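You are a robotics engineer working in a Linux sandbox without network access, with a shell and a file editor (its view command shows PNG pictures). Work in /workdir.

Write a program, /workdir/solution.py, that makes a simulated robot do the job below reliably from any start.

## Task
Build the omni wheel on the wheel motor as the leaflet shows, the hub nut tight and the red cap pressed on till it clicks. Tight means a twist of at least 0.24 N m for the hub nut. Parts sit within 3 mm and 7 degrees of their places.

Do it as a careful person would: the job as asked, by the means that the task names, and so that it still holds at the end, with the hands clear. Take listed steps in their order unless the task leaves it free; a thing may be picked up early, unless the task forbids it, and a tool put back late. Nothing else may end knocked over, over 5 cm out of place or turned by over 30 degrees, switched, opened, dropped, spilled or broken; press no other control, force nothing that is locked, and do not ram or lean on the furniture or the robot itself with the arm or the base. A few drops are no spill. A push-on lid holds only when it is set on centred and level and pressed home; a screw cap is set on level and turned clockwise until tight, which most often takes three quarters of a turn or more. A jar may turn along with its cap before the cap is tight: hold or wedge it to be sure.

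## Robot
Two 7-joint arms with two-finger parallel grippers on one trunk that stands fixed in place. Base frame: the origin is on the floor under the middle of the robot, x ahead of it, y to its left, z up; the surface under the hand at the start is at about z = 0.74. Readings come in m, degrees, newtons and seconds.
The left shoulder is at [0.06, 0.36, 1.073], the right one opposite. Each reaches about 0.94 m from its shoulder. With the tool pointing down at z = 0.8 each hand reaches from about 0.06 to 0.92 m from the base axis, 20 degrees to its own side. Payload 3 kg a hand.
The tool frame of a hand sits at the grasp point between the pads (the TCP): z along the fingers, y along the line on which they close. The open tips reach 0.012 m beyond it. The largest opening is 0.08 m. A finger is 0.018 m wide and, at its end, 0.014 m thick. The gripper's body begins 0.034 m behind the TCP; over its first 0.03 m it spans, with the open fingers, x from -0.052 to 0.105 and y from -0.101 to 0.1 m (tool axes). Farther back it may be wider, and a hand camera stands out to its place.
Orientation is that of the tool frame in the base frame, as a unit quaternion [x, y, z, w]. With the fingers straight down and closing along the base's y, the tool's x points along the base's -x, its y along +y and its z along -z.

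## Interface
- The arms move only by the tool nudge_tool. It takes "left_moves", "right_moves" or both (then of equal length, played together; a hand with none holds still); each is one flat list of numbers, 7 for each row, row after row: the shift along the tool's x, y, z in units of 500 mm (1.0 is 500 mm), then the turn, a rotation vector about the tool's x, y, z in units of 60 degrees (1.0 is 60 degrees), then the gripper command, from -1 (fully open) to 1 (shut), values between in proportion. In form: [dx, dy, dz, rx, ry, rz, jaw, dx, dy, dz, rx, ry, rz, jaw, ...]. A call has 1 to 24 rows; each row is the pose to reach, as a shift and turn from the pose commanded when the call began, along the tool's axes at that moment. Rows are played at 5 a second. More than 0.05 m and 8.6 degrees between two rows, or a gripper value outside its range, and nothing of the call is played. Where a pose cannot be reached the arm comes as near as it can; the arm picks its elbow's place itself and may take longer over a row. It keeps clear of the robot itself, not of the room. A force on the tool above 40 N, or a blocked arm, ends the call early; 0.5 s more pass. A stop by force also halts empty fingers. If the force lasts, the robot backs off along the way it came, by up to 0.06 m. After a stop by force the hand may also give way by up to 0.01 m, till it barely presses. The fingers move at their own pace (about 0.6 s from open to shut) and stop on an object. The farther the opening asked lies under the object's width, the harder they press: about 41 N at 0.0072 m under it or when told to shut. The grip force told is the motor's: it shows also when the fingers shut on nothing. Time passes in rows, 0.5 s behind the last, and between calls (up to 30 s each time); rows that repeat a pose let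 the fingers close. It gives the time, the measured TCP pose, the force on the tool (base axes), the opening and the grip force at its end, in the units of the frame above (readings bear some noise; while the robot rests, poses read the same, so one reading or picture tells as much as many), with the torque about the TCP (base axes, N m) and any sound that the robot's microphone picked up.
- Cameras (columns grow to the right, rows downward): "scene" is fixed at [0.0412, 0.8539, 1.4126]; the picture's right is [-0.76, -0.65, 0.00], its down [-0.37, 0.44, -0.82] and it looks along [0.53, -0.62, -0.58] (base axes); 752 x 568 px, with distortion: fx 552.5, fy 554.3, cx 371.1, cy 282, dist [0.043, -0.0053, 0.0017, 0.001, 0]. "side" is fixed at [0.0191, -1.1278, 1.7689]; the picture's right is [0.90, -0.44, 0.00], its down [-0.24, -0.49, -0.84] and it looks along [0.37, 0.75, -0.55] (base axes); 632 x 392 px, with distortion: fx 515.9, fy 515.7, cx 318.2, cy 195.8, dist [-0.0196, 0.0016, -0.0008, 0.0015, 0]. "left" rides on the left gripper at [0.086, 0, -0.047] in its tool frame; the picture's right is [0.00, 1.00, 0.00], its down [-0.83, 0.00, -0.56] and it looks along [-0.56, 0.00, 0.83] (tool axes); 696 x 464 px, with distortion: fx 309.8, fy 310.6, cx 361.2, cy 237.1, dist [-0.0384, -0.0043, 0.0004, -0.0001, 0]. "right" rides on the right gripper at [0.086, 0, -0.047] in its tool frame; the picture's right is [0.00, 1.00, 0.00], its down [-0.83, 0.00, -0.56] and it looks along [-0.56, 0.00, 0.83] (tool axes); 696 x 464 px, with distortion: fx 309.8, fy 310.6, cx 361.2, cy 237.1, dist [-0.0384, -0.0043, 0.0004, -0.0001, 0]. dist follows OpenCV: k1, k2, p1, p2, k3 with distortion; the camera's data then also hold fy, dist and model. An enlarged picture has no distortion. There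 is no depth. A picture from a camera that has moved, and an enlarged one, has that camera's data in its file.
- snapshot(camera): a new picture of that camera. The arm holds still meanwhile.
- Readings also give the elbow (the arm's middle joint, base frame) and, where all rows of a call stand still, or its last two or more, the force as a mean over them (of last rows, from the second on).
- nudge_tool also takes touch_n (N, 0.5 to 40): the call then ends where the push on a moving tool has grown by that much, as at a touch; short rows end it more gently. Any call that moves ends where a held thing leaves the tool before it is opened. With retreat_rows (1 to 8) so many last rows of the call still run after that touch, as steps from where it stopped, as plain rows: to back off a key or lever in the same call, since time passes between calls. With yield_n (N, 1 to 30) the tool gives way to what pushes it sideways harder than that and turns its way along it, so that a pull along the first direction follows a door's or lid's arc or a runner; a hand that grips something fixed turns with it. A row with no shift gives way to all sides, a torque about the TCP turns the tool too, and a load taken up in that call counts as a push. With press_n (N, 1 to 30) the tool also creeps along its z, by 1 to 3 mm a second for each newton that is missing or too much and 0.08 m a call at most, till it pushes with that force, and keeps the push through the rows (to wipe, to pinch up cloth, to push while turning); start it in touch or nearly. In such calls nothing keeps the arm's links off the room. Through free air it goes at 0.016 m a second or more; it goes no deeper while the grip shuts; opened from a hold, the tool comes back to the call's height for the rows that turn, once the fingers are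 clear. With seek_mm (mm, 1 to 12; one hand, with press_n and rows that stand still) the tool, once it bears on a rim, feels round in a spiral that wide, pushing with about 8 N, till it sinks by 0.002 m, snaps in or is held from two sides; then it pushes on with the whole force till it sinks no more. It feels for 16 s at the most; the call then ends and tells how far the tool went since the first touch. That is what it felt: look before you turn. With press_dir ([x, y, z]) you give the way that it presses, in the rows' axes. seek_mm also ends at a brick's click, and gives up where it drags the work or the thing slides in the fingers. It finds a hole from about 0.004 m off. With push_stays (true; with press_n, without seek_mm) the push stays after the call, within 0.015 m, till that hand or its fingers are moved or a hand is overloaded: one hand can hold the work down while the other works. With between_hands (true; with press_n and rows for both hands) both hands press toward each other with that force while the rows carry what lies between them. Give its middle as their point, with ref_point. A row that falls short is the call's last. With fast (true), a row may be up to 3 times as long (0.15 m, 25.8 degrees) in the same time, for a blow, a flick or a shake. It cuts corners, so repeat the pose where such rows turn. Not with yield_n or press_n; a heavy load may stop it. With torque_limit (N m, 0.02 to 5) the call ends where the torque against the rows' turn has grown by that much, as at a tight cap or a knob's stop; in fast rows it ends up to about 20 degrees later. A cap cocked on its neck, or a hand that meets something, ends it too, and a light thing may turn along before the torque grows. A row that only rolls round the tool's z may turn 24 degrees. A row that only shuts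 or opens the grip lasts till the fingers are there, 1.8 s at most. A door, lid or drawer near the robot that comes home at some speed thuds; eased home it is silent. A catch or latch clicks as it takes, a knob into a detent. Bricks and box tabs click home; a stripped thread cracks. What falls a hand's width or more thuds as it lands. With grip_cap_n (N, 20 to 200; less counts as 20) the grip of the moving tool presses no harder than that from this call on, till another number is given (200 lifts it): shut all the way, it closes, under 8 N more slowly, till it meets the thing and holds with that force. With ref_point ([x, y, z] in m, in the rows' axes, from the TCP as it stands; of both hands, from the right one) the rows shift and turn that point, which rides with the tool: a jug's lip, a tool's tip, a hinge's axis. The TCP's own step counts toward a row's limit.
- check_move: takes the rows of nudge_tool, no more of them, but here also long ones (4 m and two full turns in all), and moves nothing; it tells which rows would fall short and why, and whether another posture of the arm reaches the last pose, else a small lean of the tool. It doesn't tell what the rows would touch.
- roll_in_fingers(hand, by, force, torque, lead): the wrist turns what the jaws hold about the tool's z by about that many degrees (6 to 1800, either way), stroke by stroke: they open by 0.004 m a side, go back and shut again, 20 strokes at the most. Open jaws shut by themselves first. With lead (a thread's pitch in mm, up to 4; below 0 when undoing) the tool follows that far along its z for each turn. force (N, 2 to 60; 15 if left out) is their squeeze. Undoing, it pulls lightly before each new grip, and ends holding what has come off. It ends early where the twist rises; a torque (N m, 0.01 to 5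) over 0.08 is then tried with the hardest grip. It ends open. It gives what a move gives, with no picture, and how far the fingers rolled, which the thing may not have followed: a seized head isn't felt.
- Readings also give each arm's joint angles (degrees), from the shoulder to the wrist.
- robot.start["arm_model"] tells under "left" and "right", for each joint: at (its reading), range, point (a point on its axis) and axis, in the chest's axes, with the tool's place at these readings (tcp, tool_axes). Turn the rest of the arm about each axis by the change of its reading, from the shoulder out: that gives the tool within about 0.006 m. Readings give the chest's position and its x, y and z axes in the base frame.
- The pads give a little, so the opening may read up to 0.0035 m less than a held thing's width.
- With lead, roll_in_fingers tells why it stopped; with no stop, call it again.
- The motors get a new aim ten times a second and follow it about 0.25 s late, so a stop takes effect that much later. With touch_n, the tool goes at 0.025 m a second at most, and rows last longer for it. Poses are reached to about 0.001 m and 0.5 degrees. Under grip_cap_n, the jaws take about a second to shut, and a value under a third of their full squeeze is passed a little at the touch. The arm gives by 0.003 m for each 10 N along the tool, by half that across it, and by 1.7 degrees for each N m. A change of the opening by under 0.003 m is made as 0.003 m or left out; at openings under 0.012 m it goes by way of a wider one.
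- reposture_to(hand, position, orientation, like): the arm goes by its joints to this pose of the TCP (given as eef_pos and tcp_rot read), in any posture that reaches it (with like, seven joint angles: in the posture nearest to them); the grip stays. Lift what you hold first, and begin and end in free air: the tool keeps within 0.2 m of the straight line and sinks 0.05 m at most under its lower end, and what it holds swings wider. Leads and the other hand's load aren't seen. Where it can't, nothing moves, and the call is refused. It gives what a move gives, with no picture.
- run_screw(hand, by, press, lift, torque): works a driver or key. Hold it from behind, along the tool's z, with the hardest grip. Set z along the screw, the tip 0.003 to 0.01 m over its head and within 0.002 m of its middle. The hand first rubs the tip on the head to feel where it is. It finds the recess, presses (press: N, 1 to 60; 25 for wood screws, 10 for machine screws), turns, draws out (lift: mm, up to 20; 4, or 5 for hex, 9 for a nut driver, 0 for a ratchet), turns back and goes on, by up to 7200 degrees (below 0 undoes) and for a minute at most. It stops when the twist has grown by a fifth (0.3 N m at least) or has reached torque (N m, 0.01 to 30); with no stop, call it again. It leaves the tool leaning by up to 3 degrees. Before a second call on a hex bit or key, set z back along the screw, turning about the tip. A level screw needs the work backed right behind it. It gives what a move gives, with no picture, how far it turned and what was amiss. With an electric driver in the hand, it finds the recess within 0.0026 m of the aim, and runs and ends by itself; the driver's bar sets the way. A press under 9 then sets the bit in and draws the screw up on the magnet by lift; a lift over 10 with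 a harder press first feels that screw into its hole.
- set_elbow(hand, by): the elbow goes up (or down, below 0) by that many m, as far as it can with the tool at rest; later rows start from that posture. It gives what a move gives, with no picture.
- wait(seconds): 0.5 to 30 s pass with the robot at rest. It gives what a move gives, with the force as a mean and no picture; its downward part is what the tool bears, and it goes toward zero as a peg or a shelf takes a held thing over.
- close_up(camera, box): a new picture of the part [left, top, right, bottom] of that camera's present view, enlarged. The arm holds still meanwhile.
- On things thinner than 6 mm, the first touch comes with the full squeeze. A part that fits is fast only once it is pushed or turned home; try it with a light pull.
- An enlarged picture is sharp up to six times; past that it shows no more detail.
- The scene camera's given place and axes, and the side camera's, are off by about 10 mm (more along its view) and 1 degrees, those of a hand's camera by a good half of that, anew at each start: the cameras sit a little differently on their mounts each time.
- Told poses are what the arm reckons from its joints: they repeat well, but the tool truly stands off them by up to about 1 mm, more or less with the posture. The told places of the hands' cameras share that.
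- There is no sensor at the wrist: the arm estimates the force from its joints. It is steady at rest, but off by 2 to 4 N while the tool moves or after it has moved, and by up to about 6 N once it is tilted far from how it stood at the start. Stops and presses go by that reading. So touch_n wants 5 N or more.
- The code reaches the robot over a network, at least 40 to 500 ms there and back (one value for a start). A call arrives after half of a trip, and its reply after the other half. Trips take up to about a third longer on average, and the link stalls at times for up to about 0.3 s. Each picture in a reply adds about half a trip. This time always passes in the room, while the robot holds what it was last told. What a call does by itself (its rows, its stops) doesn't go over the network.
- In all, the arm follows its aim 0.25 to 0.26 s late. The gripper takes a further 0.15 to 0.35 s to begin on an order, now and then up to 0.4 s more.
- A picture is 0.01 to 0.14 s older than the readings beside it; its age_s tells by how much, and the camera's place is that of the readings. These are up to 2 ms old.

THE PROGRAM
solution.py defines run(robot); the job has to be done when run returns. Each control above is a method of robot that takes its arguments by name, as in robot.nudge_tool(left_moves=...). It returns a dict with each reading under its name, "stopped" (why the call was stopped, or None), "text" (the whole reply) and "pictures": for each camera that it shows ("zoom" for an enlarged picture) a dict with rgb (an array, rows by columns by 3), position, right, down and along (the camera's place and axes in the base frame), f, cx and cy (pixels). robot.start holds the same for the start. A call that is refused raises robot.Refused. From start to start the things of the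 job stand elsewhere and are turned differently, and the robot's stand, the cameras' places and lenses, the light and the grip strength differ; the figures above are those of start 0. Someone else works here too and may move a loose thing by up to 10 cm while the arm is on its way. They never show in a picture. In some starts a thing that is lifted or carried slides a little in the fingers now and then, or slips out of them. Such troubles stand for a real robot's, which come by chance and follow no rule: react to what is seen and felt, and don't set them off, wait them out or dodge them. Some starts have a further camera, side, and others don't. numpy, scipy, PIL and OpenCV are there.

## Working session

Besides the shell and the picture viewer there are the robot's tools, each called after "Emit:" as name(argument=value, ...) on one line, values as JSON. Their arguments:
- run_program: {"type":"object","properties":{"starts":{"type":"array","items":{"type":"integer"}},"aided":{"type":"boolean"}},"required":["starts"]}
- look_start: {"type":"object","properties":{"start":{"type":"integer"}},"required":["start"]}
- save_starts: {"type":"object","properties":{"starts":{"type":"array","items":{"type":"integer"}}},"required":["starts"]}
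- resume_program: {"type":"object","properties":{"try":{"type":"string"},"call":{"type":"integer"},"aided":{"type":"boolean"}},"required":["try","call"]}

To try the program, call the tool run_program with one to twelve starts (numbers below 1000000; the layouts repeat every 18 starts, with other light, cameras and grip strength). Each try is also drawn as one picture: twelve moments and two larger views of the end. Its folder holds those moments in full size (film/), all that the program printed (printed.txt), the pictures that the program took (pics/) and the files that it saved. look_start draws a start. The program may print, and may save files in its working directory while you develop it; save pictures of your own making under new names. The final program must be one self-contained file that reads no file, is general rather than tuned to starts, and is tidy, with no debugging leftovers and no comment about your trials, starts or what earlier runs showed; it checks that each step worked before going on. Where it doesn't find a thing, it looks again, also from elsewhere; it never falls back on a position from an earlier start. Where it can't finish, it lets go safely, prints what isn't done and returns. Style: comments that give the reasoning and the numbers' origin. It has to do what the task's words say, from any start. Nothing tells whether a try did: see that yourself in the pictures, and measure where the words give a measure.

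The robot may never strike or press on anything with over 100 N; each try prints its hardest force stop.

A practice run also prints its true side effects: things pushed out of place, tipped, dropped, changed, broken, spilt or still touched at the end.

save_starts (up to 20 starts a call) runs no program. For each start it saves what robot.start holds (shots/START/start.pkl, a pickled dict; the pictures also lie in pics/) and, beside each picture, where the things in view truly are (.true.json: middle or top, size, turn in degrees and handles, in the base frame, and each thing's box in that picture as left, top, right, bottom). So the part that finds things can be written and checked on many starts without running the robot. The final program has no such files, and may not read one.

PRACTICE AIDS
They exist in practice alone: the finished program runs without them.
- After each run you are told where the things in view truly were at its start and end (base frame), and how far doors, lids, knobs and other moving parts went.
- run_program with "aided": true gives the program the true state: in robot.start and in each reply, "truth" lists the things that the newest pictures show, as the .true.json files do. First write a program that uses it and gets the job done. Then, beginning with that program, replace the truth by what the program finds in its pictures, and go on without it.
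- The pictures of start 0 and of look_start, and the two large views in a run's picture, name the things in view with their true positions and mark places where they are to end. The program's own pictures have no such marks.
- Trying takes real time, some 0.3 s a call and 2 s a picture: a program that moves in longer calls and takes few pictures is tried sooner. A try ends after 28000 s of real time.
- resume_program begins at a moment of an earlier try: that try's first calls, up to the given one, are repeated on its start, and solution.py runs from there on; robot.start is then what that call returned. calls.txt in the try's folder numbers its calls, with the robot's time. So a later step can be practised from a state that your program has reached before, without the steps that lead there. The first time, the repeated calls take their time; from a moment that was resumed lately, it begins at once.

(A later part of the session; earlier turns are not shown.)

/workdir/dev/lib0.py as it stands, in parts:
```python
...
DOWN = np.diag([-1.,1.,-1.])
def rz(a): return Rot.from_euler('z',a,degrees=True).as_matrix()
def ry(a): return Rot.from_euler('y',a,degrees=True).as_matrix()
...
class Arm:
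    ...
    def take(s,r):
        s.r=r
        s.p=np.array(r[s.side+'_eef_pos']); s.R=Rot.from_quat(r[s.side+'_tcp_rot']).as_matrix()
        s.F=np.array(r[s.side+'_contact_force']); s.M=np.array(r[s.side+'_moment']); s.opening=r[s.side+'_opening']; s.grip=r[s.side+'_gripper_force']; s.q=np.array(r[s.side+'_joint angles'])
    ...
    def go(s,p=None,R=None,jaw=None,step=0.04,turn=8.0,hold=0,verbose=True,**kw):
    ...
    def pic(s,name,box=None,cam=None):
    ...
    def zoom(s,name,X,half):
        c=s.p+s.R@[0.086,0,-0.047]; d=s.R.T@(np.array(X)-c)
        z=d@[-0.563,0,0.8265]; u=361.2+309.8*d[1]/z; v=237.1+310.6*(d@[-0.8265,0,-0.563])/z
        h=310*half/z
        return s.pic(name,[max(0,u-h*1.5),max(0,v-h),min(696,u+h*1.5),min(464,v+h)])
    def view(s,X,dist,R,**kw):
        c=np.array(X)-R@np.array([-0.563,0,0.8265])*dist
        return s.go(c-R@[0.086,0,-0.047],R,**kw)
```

```bash
cd /workdir; cat runs/003*/printed.txt
```

```text
left t 1.4 real 0.6 p [0.5364 0.2188 1.1096] err mm [-0.1  0.5  0.3] deg [0. 0. 0.] F [ 0.6 -0.1  0.8] open 0.08 0.0 q [  9.9 -10.4   6.3 124.5   1.1  65.8  15.5] None
clock: 1.4
left_eef_pos: [0.5364, 0.2188, 1.1096]
left_tcp_rot: [0.002, 1.0, 0.001, 0.0]
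left_contact_force: [0.6, -0.1, 0.8]
left_moment: [0.08, 0.1, -0.03]
left_opening: 0.08
left_gripper_force: 0.0
left_joint angles: [9.9, -10.4, 6.3, 124.5, 1.1, 65.8, 15.5]
left_elbow: [0.0818, 0.3472, 1.399]
right_eef_pos: [0.558, -0.14, 1.1508]
right_tcp_rot: [0.0, 1.0, 0.0, 0.0]
right_contact_force: [-0.1, -0.1, 0.0]
right_moment: [0.01, 0.01, -0.01]
right_opening: 0.08
right_gripper_force: 0.1
right_joint angles: [18.7, -3.2, 5.0, 110.4, 0.3, 72.7, 23.6]
right_elbow: [0.1191, -0.332, 1.3931]
left joints allow a turn about the tool's z of: [230.0, -100.0]
chest position: [-0.0, 0.0001, 1.073]
chest axes: [[1.0, 0.0, 0.0], [0.0, 1.0, 0.0], [0.0, 0.0, 1.0]]
dict_keys(['stopped', 'text', 'clock', 'left_eef_pos', 'left_tcp_rot', 'left_contact_force', 'left_moment', 'left_opening', 'left_gripper_force', 'left_joint angles', 'left_elbow', 'right_eef_pos', 'right_tcp_rot', 'right_contact_force', 'right_moment', 'right_opening', 'right_gripper_force', 'right_joint angles', 'right_elbow', "left joints allow a turn about the tool's z of", 'chest position', 'chest axes', 'pictures']) dict_keys([])
pic hand real 1.6
pic hand2 real 1.2
pic a0 real 1.2
taken
right t 4.8 real 1.0 p [ 0.45   -0.3494  1.0498] err mm [ 0.   0.6 -0.2] deg [ 0.11 -0.11  0.  ] F [-1.4  2.1  3. ] open 0.08 0.1 q [  9.  -26.6  -7.2 148.8  -3.7  57.6   4.4] None
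left t 6.2 real 0.6 p [0.6344 0.1922 0.9913] err mm [-0.7  0.2  0.4] deg [ 0.11  0.11 -0.23] F [1.  1.3 0.8] open 0.08 0.1 q [ 10.1  13.6   6.5 113.1  -2.   53.5  17.4] None
pic m0 real 1.4
pic mz0 real 1.1
left t 8.8 real 1.2 p [0.734  0.1923 0.9862] err mm [-14.2   0.3   0.7] deg [-0.   -3.98 -0.  ] F [0.6 0.7 0.4] open 0.08 0.0 q [  9.8  58.9   6.1  37.    1.  109.6  14.3] None
pic m1 real 1.1
pic mz1 real 1.0
left t 11.8 real 1.4 p [0.6792 0.1632 0.9814] err mm [-14.    0.7  -2.7] deg [ 0.04 -3.65  0.19] F [0.4 0.1 1.3] open 0.08 0.2 q [ 15.1  22.8   0.7 100.9   9.3  57.3  60.7] None
pic m2 real 1.4
pic mz2 real 1.0
left t 16.0 real 2.3 p [0.6788 0.2222 0.9815] err mm [-14.4   0.7  -2.6] deg [-0.15 -3.85 -0.3 ] F [-0.7 -0.1 -0.8] open 0.08 0.0 q [  6.   22.3   9.3 101.  -11.4  61.8 -29.4] None
pic m3 real 1.2
pic mz3 real 1.2
left t 18.8 real 1.0 p [0.704  0.2636 0.9733] err mm [-14.   -0.   -1.1] deg [ 0.   -4.05 -0.08] F [ 1.5  0.4 -0.1] open 0.08 0.0 q [ -5.2  22.1  15.1 105.3  -8.1  49.7 -76.3] None
pic m4 real 1.5
pic mz4 real 1.1
left t 22.8 real 1.7 p [0.6216 0.1078 0.9655] err mm [-13.5   0.7  -6.6] deg [-0.15 -3.92  0.19] F [0.2 0.9 0.2] open 0.08 0.1 q [ 27.9  23.4   2.8 102.1 -26.5  67.1  44.8] None
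pic m5 real 1.2
pic mz5 real 1.1
left t 25.4 real 1.0 p [0.5467 0.1922 0.9263] err mm [-11.2   0.2 -10.8] deg [-0.11 -4.07 -0.02] F [1.4 1.9 0.9] open 0.08 0.0 q [ 21.1   4.4  -8.6 144.5 -63.9   6.   75.1] None
pic m6 real 1.7
pic mz6 real 1.1
left t 29.2 real 1.6 p [0.4883 0.1917 0.8834] err mm [ -8.2  -0.3 -15.4] deg [-0.11 -3.79 -0.04] F [0.9 0.2 1.1] open 0.08 0.0 q [ 97.5  34.7 -68.5 162.8  -6.7 -32.9  50.2] None
pic m7 real 1.1
pic mz7 real 1.0
left t 32.0 real 1.2 p [0.5348 0.2497 0.9878] err mm [-15.2  -0.3 -12.2] deg [-0.34 -3.9  -0.23] F [ 0.3  1.9 -0.8] open 0.08 0.2 q [ 137.5    9.6 -124.3  139.2   10.8   42.9    5.1] None
left t 34.1 real 1.9 p [0.728  0.3876 0.8583] err mm [-7.1  1.6 -0.6] deg [-0.22 -3.73  0.07] F [2.1 2.8 1.4] open 0.08 0.0 q [ 155.7  -67.9 -134.4   53.6  -37.2  102.1   12.4] None
pic blue0 real 1.0
left t 36.7 real 1.5 p [0.6134 0.387  0.8584] err mm [-6.1  1.  -8. ] deg [ 0.2  -3.64  0.26] F [0.3 0.7 0.8] open 0.08 0.0 q [ 114.6  -35.8 -123.6  131.3  -73.8   24.2   49.1] None
pic blue1 real 1.0
left t 39.4 real 1.7 p [0.6534 0.439  0.8675] err mm [-7.3  0.4 -4.7] deg [ 0.06 -3.97 -0.2 ] F [0.2 2.3 1.7] open 0.08 0.0 q [ 105.2  -55.5 -111.6  117.8  -60.2   45.9  -34.5] None
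pic blue2 real 1.4
left t 42.7 real 2.0 p [0.621  0.601  0.8569] err mm [-7.1  0.  -7. ] deg [-0.26 -3.73  0.32] F [ 2.   1.2 -0.6] open 0.08 0.0 q [ 125.3  -55.9 -131.3   81.8  -43.    92.8    2.1] None
pic white0 real 1.3
left t 45.3 real 1.2 p [0.5053 0.6013 0.8568] err mm [ -7.2   0.3 -14.6] deg [ 0.1  -3.76  0.13] F [0.5 1.  1.1] open 0.08 0.0 q [  81.9  -31.6 -122.   140.8  -60.3   14.7   10.5] None
pic white1 real 1.4
left t 48.0 real 1.8 p [0.5464 0.654  0.8654] err mm [ -7.3   0.4 -11.8] deg [ 0.02 -3.81 -0.21] F [ 0.2 -0.2  0.3] open 0.08 0.0 q [  78.4  -54.5 -110.2  121.3  -54.9   48.   -61.1] None
pic white2 real 1.0
left t 51.7 real 2.3 p [0.833  0.5271 0.8759] err mm [-43.3  16.1   7.8] deg [-0.79 -5.75 -6.38] F [0.1 0.1 0.5] open 0.08 0.0 q [ 156.2  -77.  -136.7   29.2  -42.9   85.7  -10.4] None
pic orange0 real 1.4
left t 53.8 real 0.9 p [0.7682 0.5339 0.8684] err mm [-42.3  22.9   1. ] deg [-0.69 -5.54 -6.22] F [ 0.2  2.  -0.1] open 0.08 0.0 q [ 116.   -62.8 -119.8   94.6  -66.    41.2   12.5] None
pic orange1 real 1.0
left t 56.6 real 1.5 p [0.8132 0.5828 0.8774] err mm [-38.5  19.2   4.2] deg [-1.14 -5.63 -6.66] F [0.  1.6 0.1] open 0.08 0.1 q [ 125.7  -77.2 -110.9   63.   -58.1   67.9  -66.2] None
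pic orange2 real 1.0
left t 59.9 real 2.1 p [0.3912 0.5164 0.9649] err mm [-58.8  66.4 -35.1] deg [-1.03 -5.97 -6.08] F [1.2 1.2 1.3] open 0.08 0.0 q [ 34.6 -52.  -66.3 158.4 -54.1  56.8   6.2] None
right t 63.3 real 1.8 p [ 0.6202 -0.0544  0.8741] err mm [ 0.3 -1.   1.2] deg [ 0.28 -0.28  0.1 ] F [-0.5  0.4  2.6] open 0.08 0.0 q [23.2 52.1  5.8 66.1  1.1 95.1  9.8] None
pic rack0 real 1.5
pic rackz0 real 1.2
right t 67.0 real 1.5 p [ 0.5109 -0.0892  0.8809] err mm [ 0.9 -0.1  0.5] deg [-0.14 -0.04 -0.14] F [0.1 2.5 1.4] open 0.08 0.0 q [ 30.2  11.6  -0.4 141.6 -15.1  12.6  26.4] None
pic rack1 real 1.2
pic rackz1 real 1.1
right t 70.0 real 1.2 p [ 0.5576 -0.1242  0.8858] err mm [ 0.4 -0.2 -0.4] deg [ 0.16 -0.26  0.2 ] F [0.1 1.2 1.4] open 0.08 0.0 q [  2.   15.9  22.  132.4   3.3  25.8 -50.3] None
pic rack2 real 1.6
pic rackz2 real 1.2
right t 72.5 real 1.2 p [ 0.6114 -0.1679  0.8915] err mm [ 0.6 -0.   0.2] deg [0.04 0.04 0.1 ] F [-0.5  1.5  1.9] open 0.08 0.1 q [ -16.4   25.    32.7  119.2   10.4   41.4 -102.1] None
pic rack3 real 2.0
pic rackz3 real 1.3
every row is in reach
right hand would fall short: row 1 (row 1: joint 2, 7 at its end (1 is at the shoulder); short by 0.001 m and 23.0 degrees; another posture of the arm reaches the last pose)
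{'stopped': None, 'text': 'right hand would fall short: row 1 (row 1: joint 4 at its end (1 is at the shoulder); short by 0.668 m and 0.0 degrees; another posture of the arm reaches the last pose)', 'right hand would fall short': 'row 1 (row 1: joint 4 at its end (1 is at the shoulder); short by 0.668 m and 0.0 degrees; another posture of the arm reaches the last pose)', 'pictures': {}}
```

```bash
cd /workdir; cat > dev/sheet.py <<'E'
import sys
from PIL import Image, ImageDraw
def sheet(files,out,cols=2,size=None):
    ims=[Image.open(f).convert('RGB') for f in files]
    W,H=size or (max(i.size[0] for i in ims),max(i.size[1] for i in ims))
    rows=(len(ims)+cols-1)//cols
    sh=Image.new('RGB',(W*cols,H*rows))
    for i,im in enumerate(ims):
        if size: im=im.resize(size)
        ImageDraw.Draw(im).text((3,3),files[i].split('/')[-1],fill=(255,255,0))
        sh.paste(im,((i%cols)*W,(i//cols)*H))
    sh.save(out)
if __name__=='__main__':
    cols=int(sys.argv[1]); size=None
    a=sys.argv[2:]
    if 'x' in a[0] and a[0][0].isdigit(): size=tuple(map(int,a[0].split('x'))); a=a[1:]
    sheet(a,'/workdir/dev/s.png',cols,size)
E
cd runs/003_start0; python3 ../../dev/sheet.py 2 hand.png hand2.png m0.png mz1.png mz7.png mz4.png
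```

```text
(no output)
```

View /workdir/dev/s.png

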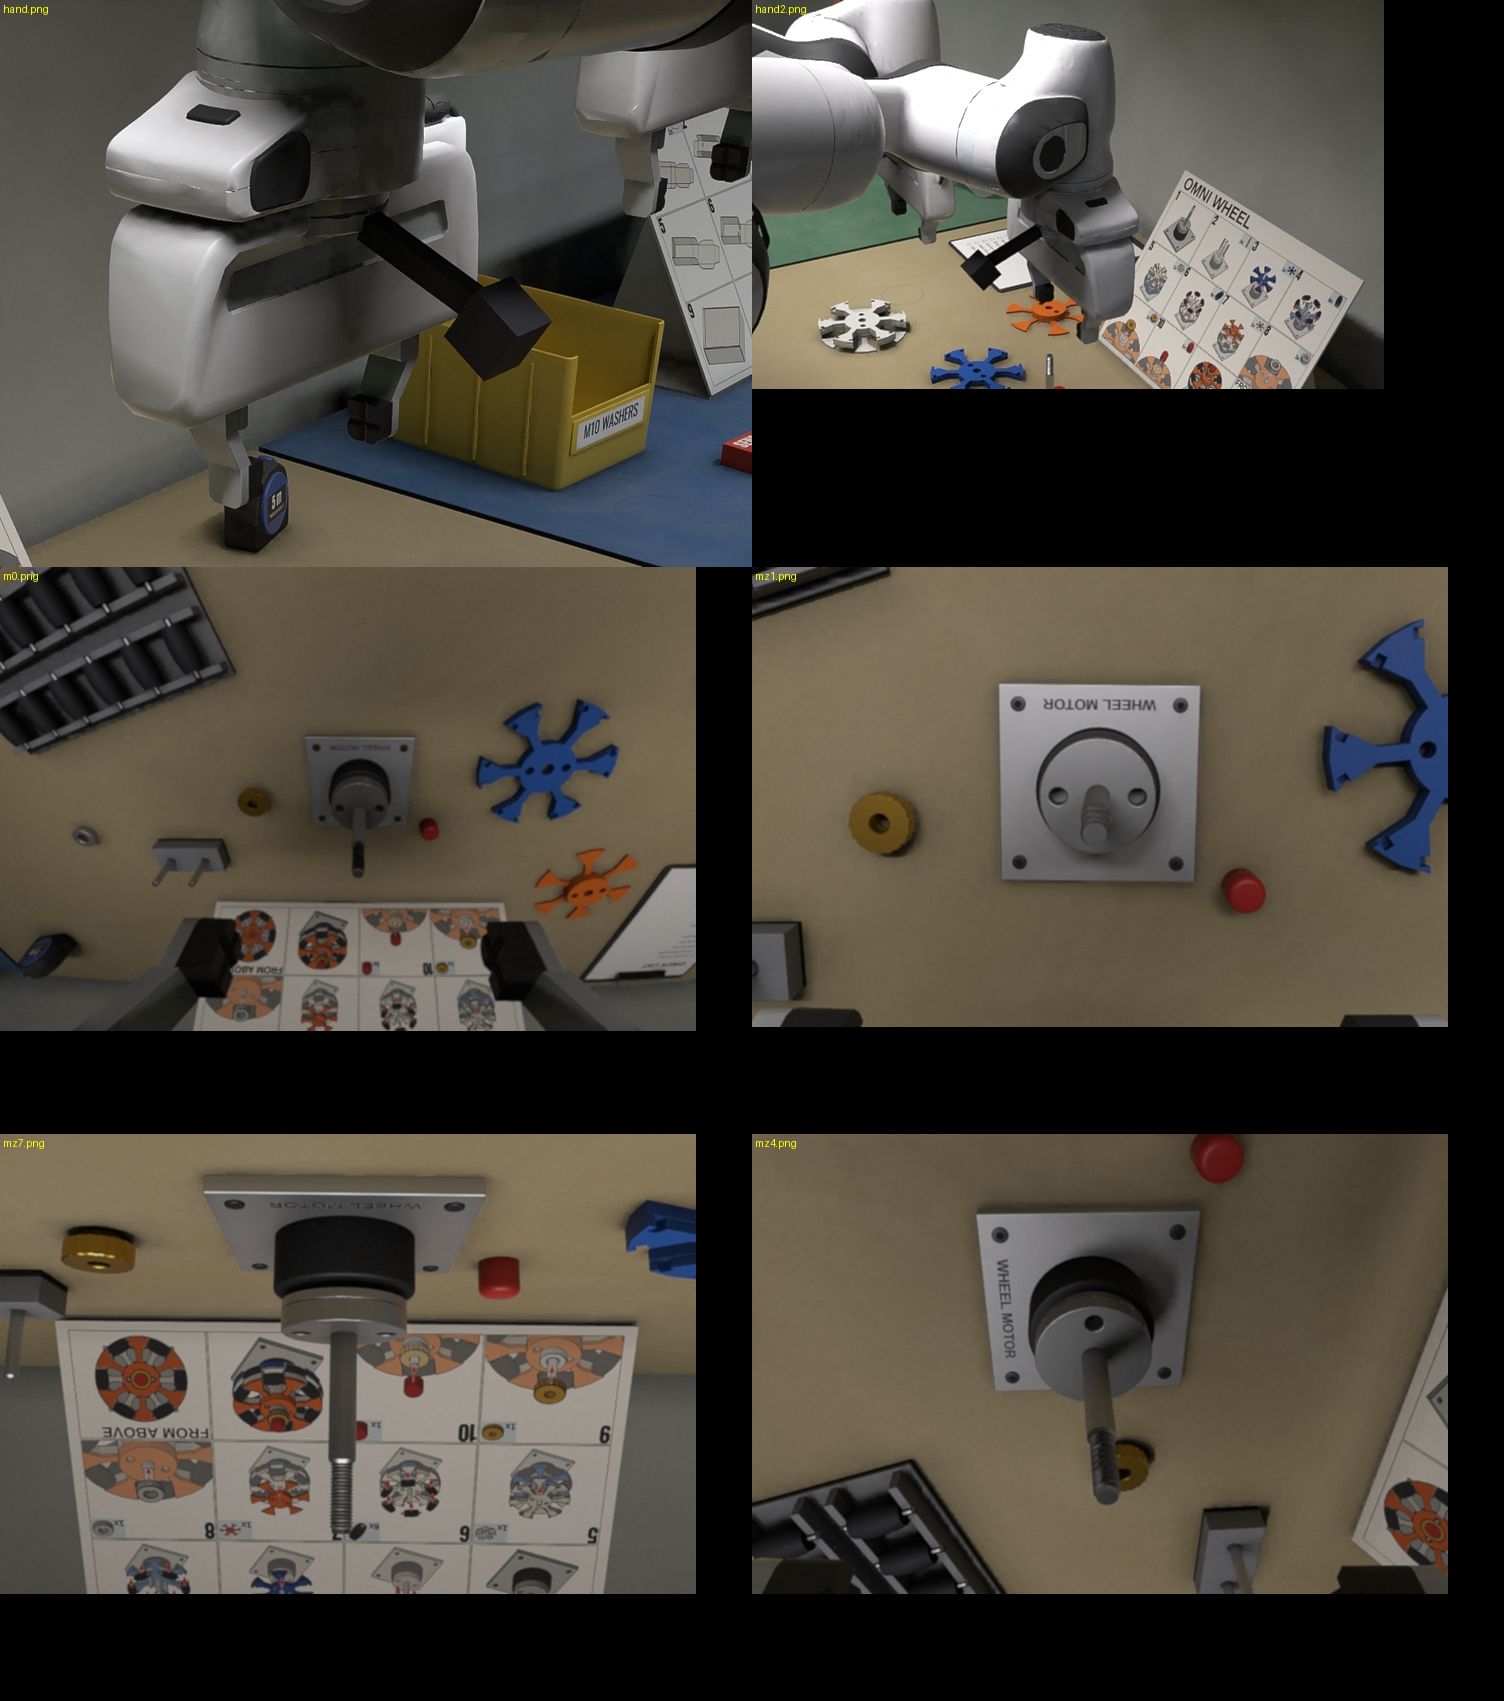

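```bash
cd /workdir/runs/003_start0; python3 ../../dev/sheet.py 2 rackz0.png rackz3.png blue0.png white0.png white1.png orange1.png
```

```text
(no output)
```

View /workdir/dev/s.png

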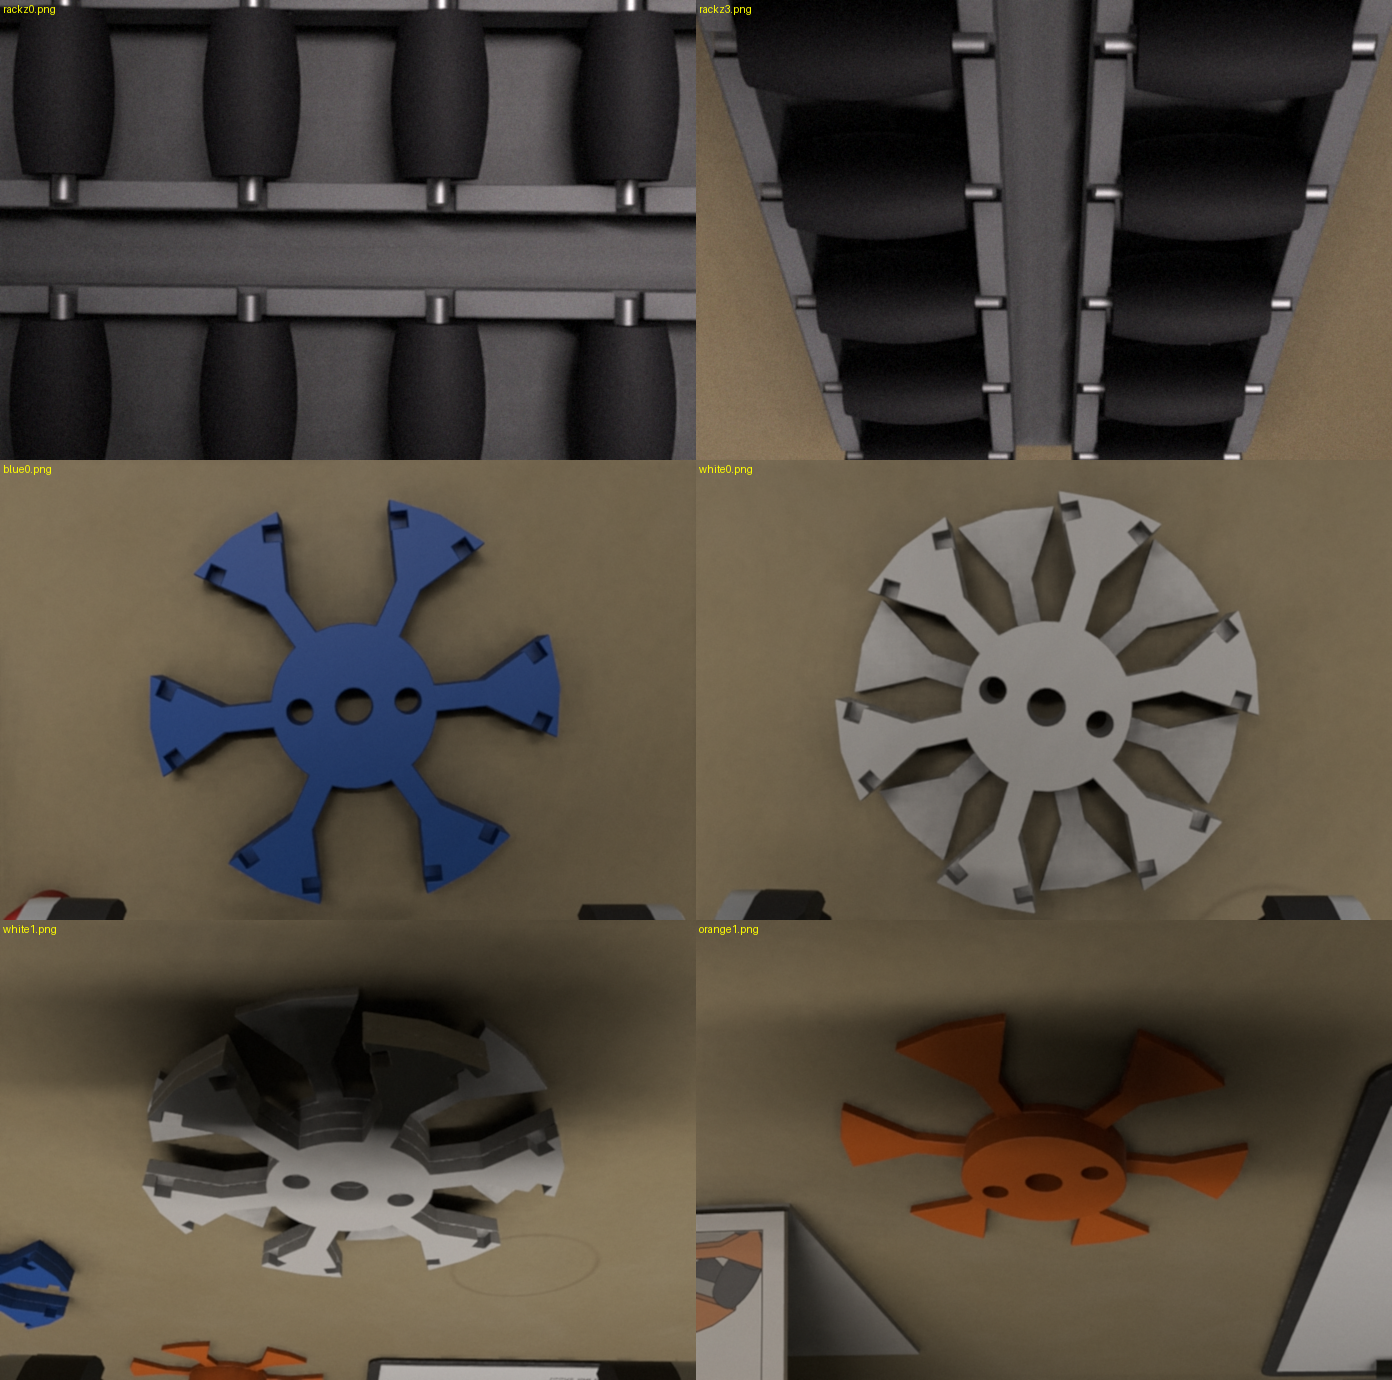

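```bash
cd /workdir; cat > dev/ba0.py <<'E'
import numpy as np, cv2, pickle, glob, itertools
from scipy.optimize import least_squares
from scipy.spatial.transform import Rotation as Rot
D='runs/003_start0/'
names=['a0']+[f'm{i}' for i in range(8)]+[f'mz{i}' for i in range(8)]
V=[pickle.load(open(D+n+'.pkl','rb')) for n in names]
for v in V:
    C=np.c_[v['right'],v['down'],v['along']]
    print(v['name'], np.round(v['R'].T@(v['position']-v['p']),4), np.round(Rot.from_matrix(v['R'].T@C).as_euler('zyx',degrees=True),2), v['f'],v['cx'],v['cy'],v.get('fy'))
E
python3 dev/ba0.py
```

```text
a0 [ 0.0856  0.0001 -0.0467] [ 8.993e+01 -3.426e+01  5.000e-02] 309.8 361.2 237.1 310.6
m0 [ 0.0853  0.0001 -0.0457] [ 8.998e+01 -3.426e+01  8.000e-02] 309.8 361.2 237.1 310.6
m1 [ 0.0855  0.0002 -0.0471] [ 9.003e+01 -3.421e+01  6.000e-02] 309.8 361.2 237.1 310.6
m2 [ 0.0855  0.0001 -0.0466] [ 9.010e+01 -3.416e+01  9.000e-02] 309.8 361.2 237.1 310.6
m3 [ 0.0857  0.     -0.0466] [ 89.69 -34.31  -0.1 ] 309.8 361.2 237.1 310.6
m4 [ 0.0869  0.0005 -0.0465] [ 89.95 -34.29   0.13] 309.8 361.2 237.1 310.6
m5 [ 0.0848 -0.0004 -0.0468] [ 9.003e+01 -3.422e+01  1.000e-02] 309.8 361.2 237.1 310.6
m6 [ 0.086   0.0007 -0.0461] [ 9.002e+01 -3.406e+01 -1.000e-02] 309.8 361.2 237.1 310.6
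m7 [ 0.086   0.0004 -0.0469] [ 8.996e+01 -3.424e+01  1.000e-02] 309.8 361.2 237.1 310.6
mz0 [ 0.0848  0.0008 -0.046 ] [ 89.95 -34.38   0.1 ] 644.0 349.3 202.4 None
mz1 [ 0.0855  0.0003 -0.0471] [ 9.003e+01 -3.420e+01  4.000e-02] 585.3 349.3 223.3 None
mz2 [ 0.0855  0.0002 -0.0465] [ 9.020e+01 -3.412e+01  9.000e-02] 592.7 355.2 208.4 None
mz3 [ 0.0856 -0.0002 -0.0466] [ 89.56 -34.3   -0.17] 590.1 343.2 207.5 None
mz4 [ 0.0866  0.0003 -0.0465] [ 8.985e+01 -3.427e+01  8.000e-02] 592.7 343.2 204.4 None
mz5 [ 0.0849 -0.0004 -0.0468] [ 9.014e+01 -3.422e+01  9.000e-02] 646.1 329.7 201.4 None
mz6 [ 0.0861  0.0007 -0.046 ] [ 9.006e+01 -3.399e+01 -5.000e-02] 662.6 348.3 190.7 None
mz7 [ 0.0861  0.0004 -0.0468] [ 8.999e+01 -3.418e+01  1.000e-02] 742.1 348.4 183.9 None
```

```bash
cd /workdir; cat > dev/ba0.py <<'E'
import numpy as np, cv2, pickle, glob, itertools
from scipy.optimize import least_squares
from scipy.spatial.transform import Rotation as Rot
A=[]
for s in range(18):
    d=pickle.load(open(f'shots/{s}/start.pkl','rb'))
    for h in ('left','right'):
        v=d['pictures'][h]; R=Rot.from_quat(d[h+'_tcp_rot']).as_matrix(); C=np.c_[v['right'],v['down'],v['along']]
        A.append(np.r_[R.T@(v['position']-d[h+'_eef_pos'])*1e3,Rot.from_matrix(R.T@C).as_euler('zyx',degrees=True)])
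print(np.mean(A,0).round(3),np.std(A,0).round(3))
D='runs/003_start0/'
names=['a0']+[f'm{i}' for i in range(8)]+[f'mz{i}' for i in range(8)]
V=[pickle.load(open(D+n+'.pkl','rb')) for n in names]
sift=cv2.SIFT_create(contrastThreshold=0.02)
for v in V:
    g=cv2.cvtColor(v['rgb'],cv2.COLOR_RGB2GRAY)
    k,de=sift.detectAndCompute(g,None)
    pts=np.array([q.pt for q in k])-0.25
    K=np.array([[v['f'],0,v['cx']],[0,v.get('fy',v['f']),v['cy']],[0,0,1]])
    n=cv2.undistortPoints(pts[:,None],K,v.get('dist',np.zeros(5)))[:,0]
    v['n']=np.c_[n,np.ones(len(n))]; v['de']=de; v['C']=Rot.from_matrix(np.c_[v['right'],v['down'],v['along']]).as_matrix()
bf=cv2.BFMatcher()
pairs=[]
def epi(Ca,pa,Cb,pb,na,nb):
    a=na@Ca.T; b=nb@Cb.T; a/=np.linalg.norm(a,axis=1)[:,None]; b/=np.linalg.norm(b,axis=1)[:,None]
    t=pb-pa; t=t/np.linalg.norm(t)
    n1=np.cross(t,a); n2=np.cross(t,b)
    return (n1*b).sum(1)/np.sqrt((n1**2).sum(1)+(n2**2).sum(1))*310
for i,j in itertools.combinations(range(len(V)),2):
    a,b=V[i],V[j]
    if np.linalg.norm(a['position']-b['position'])<0.02: continue
    m=[x for x,y in bf.knnMatch(a['de'],b['de'],k=2) if x.distance<0.7*y.distance]
    if not m: continue
    na=a['n'][[x.queryIdx for x in m]]; nb=b['n'][[x.trainIdx for x in m]]
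    ok=(abs(epi(a['C'],a['position'],b['C'],b['position'],na,nb))<8)&(np.linalg.norm(na-nb,axis=1)>0.02)
    if ok.sum()>3: pairs.append((i,j,na[ok],nb[ok]))
print(len(pairs),sum(len(p[2]) for p in pairs))
def f(x):
    dR=Rot.from_rotvec(x[3:6]).as_matrix(); out=[]
    for i,j,na,nb in pairs:
        a,b=V[i],V[j]
        out.append(epi(a['C']@dR,a['position']+a['C']@x[:3],b['C']@dR,b['position']+b['C']@x[:3],na,nb))
    return np.concatenate(out)
x=np.zeros(6)
for sc in (3,1,0.3):
    s=least_squares(f,x,loss='cauchy',f_scale=sc,x_scale=1e-3); x=s.x
    print(x[:3]*1e3,np.degrees(x[3:]),np.median(abs(s.fun)))
E
python3 dev/ba0.py
```

```text
[ 8.5792e+01 -3.0000e-03 -4.6728e+01  9.0024e+01 -3.4234e+01  1.7000e-02] [0.533 0.67  0.181 0.07  0.055 0.073]
122 7847
[ 0.3613792  -3.07081133 -3.27429541] [ 0.27865272 -0.19541217 -0.29703355] 0.1817249371404237
[ 0.39580851 -2.91322899 -2.85137735] [ 0.31024801 -0.2119336  -0.2763047 ] 0.18148200657362004
[ 0.41975076 -2.87949275 -2.80810919] [ 0.32065927 -0.21698436 -0.27511617] 0.1822994265531044
```

```bash
cd /workdir; cat dev/lib0.py > solution.py; cat >> solution.py <<'E'
def run(robot):
    L=Arm(robot,'left'); Rr=Arm(robot,'right')
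    def show(A,tag):
        print('  ',tag,A.r['clock'],np.round((A.p-A.cp)*1e3,1),np.round(np.degrees(Rot.from_matrix(A.R@A.cR.T).as_rotvec()),2),A.F,A.q)
    def cam(A):
        P=robot.snapshot(camera=A.side)['pictures'][A.side]
        C=np.c_[P['right'],P['down'],P['along']]; R=C@Rot.from_euler('zyx',[90,-34.24,0],degrees=True).as_matrix().T
        p=P['position']-R@[0.0858,0,-0.0467]
        print('   cam',np.round((p-A.cp)*1e3,1),np.round(np.degrees(Rot.from_matrix(R@A.cR.T).as_rotvec()),2))
    for A,tg in [(L,([0.6,0.25,1.0],rz(20)@DOWN)),(L,([0.6,0.25,0.98],rz(20)@DOWN)),(L,([0.601,0.25,0.98],rz(20)@DOWN)),(Rr,([0.6,-0.2,0.95],rz(-50)@DOWN))]:
        A.go(*tg); cam(A)
        for k in range(8):
            A.take(robot.wait(seconds=0.5 if k<6 else 3)); show(A,'wait')
            if k in (2,7): cam(A)
    for k in range(8):
        Rr.go(Rr.cp+[0.0003,0,0])
    for k in range(6):
        Rr.go(Rr.cp+[0,0,-0.01],step=0.003)
    Rr.go([0.6,-0.3,0.9],DOWN)
    for j in (0.08,0.04,0.02,0.0):
        Rr.go(jaw=j,hold=4); Rr.pic(f'f{int(j*1000)}'); 
        if j>0.05: Rr.pic('fa',[150,330,300,440]); Rr.pic('fb',[440,330,590,440])
        else: Rr.pic(f'fz{int(j*1000)}',[240,300,480,460])
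    Rr.go(jaw=0.08)
    X=[0.818,-0.025,0.77]
    for k,(yaw,pitch,d) in enumerate([(0,10,0.18),(0,-25,0.2),(50,-10,0.18)]):
        Rr.view(X,d,rz(yaw)@ry(pitch)@DOWN); Rr.pic(f'dow{k}'); Rr.zoom(f'dowz{k}',X,0.045)
    X=[0.775,-0.16,0.745]
    for k,(yaw,pitch,d) in enumerate([(50,0,0.16),(0,20,0.16),(0,-25,0.18),(-50,0,0.16)]):
        Rr.view(X,d,rz(yaw)@ry(pitch)@DOWN); Rr.pic(f'sp{k}'); Rr.zoom(f'spz{k}',X,0.03)
    # the left camera looks at the right hand
    L.go([0.55,0.15,1.0],rz(-90)@ry(-55.76)@DOWN)
    for k,yaw in enumerate((0,45,90)):
        Rr.go([0.55,-0.2,0.88],rz(yaw)@DOWN,jaw=0.04); robot.wait(seconds=2); Rr.take(robot.wait(seconds=1)); print('hand at',Rr.p,Rr.R)
        L.zoom(f'hand{k}',[0.55,-0.2,0.93],0.085); L.zoom(f'fing{k}',[0.55,-0.2,0.895],0.04)
E
```

```text
(no output)
```

Emit:
run_program(starts=[0])

```text
start 0: the program ran to its end; ended at 144 s after 114 calls; force stops 0; side effects: none; picture: runs/004_start0/film.png
truly, at the start (base frame, m): blue star plate middle [0.691, 0.386, 0.746], turned 96.0 degrees; white star plate middle [0.584, 0.601, 0.751], turned -107.0 degrees; orange star plate middle [0.882, 0.511, 0.747], turned -74.0 degrees; rubber roller middle [0.514, 0.022, 0.759], turned 18.0 degrees; rubber roller middle [0.527, -0.018, 0.759], turned 18.0 degrees; rubber roller middle [0.539, -0.058, 0.759], turned 18.0 degrees; rubber roller middle [0.552, -0.098, 0.759], turned 18.0 degrees; rubber roller middle [0.565, -0.138, 0.759], turned 18.0 degrees; rubber roller middle [0.578, -0.178, 0.759], turned 18.0 degrees; rubber roller middle [0.579, 0.043, 0.759], turned 18.0 degrees; rubber roller middle [0.591, 0.003, 0.759], turned 18.0 degrees; rubber roller middle [0.604, -0.037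, 0.759], turned 18.0 degrees; rubber roller middle [0.617, -0.077, 0.759], turned 18.0 degrees; rubber roller middle [0.63, -0.117, 0.759], turned 18.0 degrees; rubber roller middle [0.643, -0.157, 0.759], turned 18.0 degrees; drive dowel middle [0.818, -0.004, 0.772], turned -89.0 degrees
truly, at the end (base frame, m): blue star plate middle [0.691, 0.386, 0.746], turned 96.0 degrees; white star plate middle [0.584, 0.601, 0.751], turned -107.0 degrees; orange star plate middle [0.882, 0.511, 0.747], turned -74.0 degrees; rubber roller middle [0.514, 0.022, 0.759], turned 18.0 degrees; rubber roller middle [0.527, -0.018, 0.759], turned 18.0 degrees; rubber roller middle [0.539, -0.058, 0.759], turned 18.0 degrees; rubber roller middle [0.552, -0.098, 0.759], turned 18.0 degrees; rubber roller middle [0.565, -0.138, 0.759], turned 18.0 degrees; rubber roller middle [0.578, -0.178, 0.759], turned 18.0 degrees; rubber roller middle [0.579, 0.043, 0.759], turned 18.0 degrees; rubber roller middle [0.591, 0.003, 0.759], turned 18.0 degrees; rubber roller middle [0.604, -0.037, 0.759], turned 18.0 degrees; rubber roller middle [0.617, -0.077, 0.759], turned 18.0 degrees; rubber roller middle [0.63, -0.117, 0.759], turned 18.0 degrees; rubber roller middle [0.643, -0.157, 0.759], turned 18.0 degrees; drive dowel middle [0.818, -0.004, 0.772], turned -89.0 degrees
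12.  107.9 -19.5  13.3  44.5] None
pic dow1 real 1.1
pic dowz1 real 1.1
right t 106.3 real 0.9 p [ 0.7589 -0.0971  0.8716] err mm [-38. -47.   4.] deg [ 0.02 -1.4   0.21] F [-0.9  2.9  2.6] open 0.08 0.0 q [  3.8  45.7  20.   86.3 -14.   40.7 -23.6] None
pic dow2 real 1.4
pic dowz2 real 1.0
right t 108.6 real 0.9 p [ 0.7353 -0.2091  0.8342] err mm [-37.1 -46.    4. ] deg [ 0.37 -1.6  -0.1 ] F [0.9 1.6 2.2] open 0.08 0.0 q [ -1.4  42.8  16.2  93.9 -15.8  43.8 -28. ] None
pic sp0 real 1.1
pic spz0 real 1.0
right t 111.6 real 1.0 p [ 0.7642 -0.206   0.8315] err mm [-36.1 -46.    5. ] deg [-0.04 -1.94 -0.23] F [-0.8  3.   2.3] open 0.08 0.1 q [ 7.3 62.5  7.8 53.4 -3.3 82.1 13.2] None
pic sp1 real 1.1
pic spz1 real 1.0
right t 114.6 real 1.1 p [ 0.6811 -0.2072  0.833 ] err mm [-37.  -47.2   2.2] deg [-0.02 -1.71  0.11] F [0.4 2.9 2.4] open 0.08 0.1 q [ 24.7  32.6 -13.1 122.9 -20.4  -0.9  35.5] None
pic sp2 real 1.1
pic spz2 real 0.9
right t 117.7 real 0.9 p [ 0.7358 -0.2032  0.8336] err mm [-36.6 -46.3   3.4] deg [-0.1  -1.85  0.05] F [-2.3  0.3  3. ] open 0.08 0.0 q [18.6 41.9 -6.2 93.8  5.2 42.8 60.2] None
pic sp3 real 1.1
pic spz3 real 1.1
left t 122.2 real 1.9 p [0.5493 0.1502 0.9998] err mm [-0.7  0.2 -0.2] deg [ 0.13 -0.26 -0.14] F [2.1 0.8 0.5] open 0.08 0.0 q [   4.4    3.6    5.1  133.    70.1   59.6 -128.4] None
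right t 124.3 real 1.4 p [ 0.5121 -0.2466  0.8762] err mm [-37.9 -46.6  -3.8] deg [ 0.11 -1.95  0.11] F [0.5 3.  1.4] open 0.04 0.0 q [ 12.2   6.    1.9 145.5  -1.4  26.6  15.2] None
hand at [ 0.5121 -0.2466  0.8764] [[-9.99548102e-01  1.99954810e-03  2.99932215e-02]
 [ 1.99954810e-03  9.99998000e-01 -2.99932215e-05]
 [-2.99932215e-02  2.99932215e-05 -9.99550102e-01]]
pic hand0 real 1.0
pic fing0 real 0.9
right t 131.4 real 1.1 p [ 0.5123 -0.2469  0.8762] err mm [-37.7 -46.9  -3.8] deg [ 0.1  -1.45  0.07] F [-1.5  1.6  0.7] open 0.04 0.1 q [  8.4   6.2   5.5 145.1  -1.9  27.3 -29.5] None
hand at [ 0.5124 -0.2469  0.8765] [[-0.7078231  -0.70593883  0.02523553]
 [-0.70613086  0.70807913  0.00177625]
 [-0.01912268 -0.01656232 -0.99967996]]
pic hand1 real 0.9
pic fing1 real 1.1
right t 138.7 real 0.9 p [ 0.5121 -0.2467  0.8762] err mm [-37.9 -46.7  -3.8] deg [-0.24 -1.7   0.32] F [-0.3  1.5  4.2] open 0.04 0.0 q [  4.7   6.2   9.1 145.2  -3.6  27.  -73.3] None
hand at [ 0.5121 -0.2464  0.8765] [[ 0.00278416 -0.99951197  0.03111374]
 [-0.999992   -0.00287216 -0.00278416]
 [ 0.00287216 -0.03110574 -0.99951197]]
pic hand2 real 0.8
pic fing2 real 0.8
```

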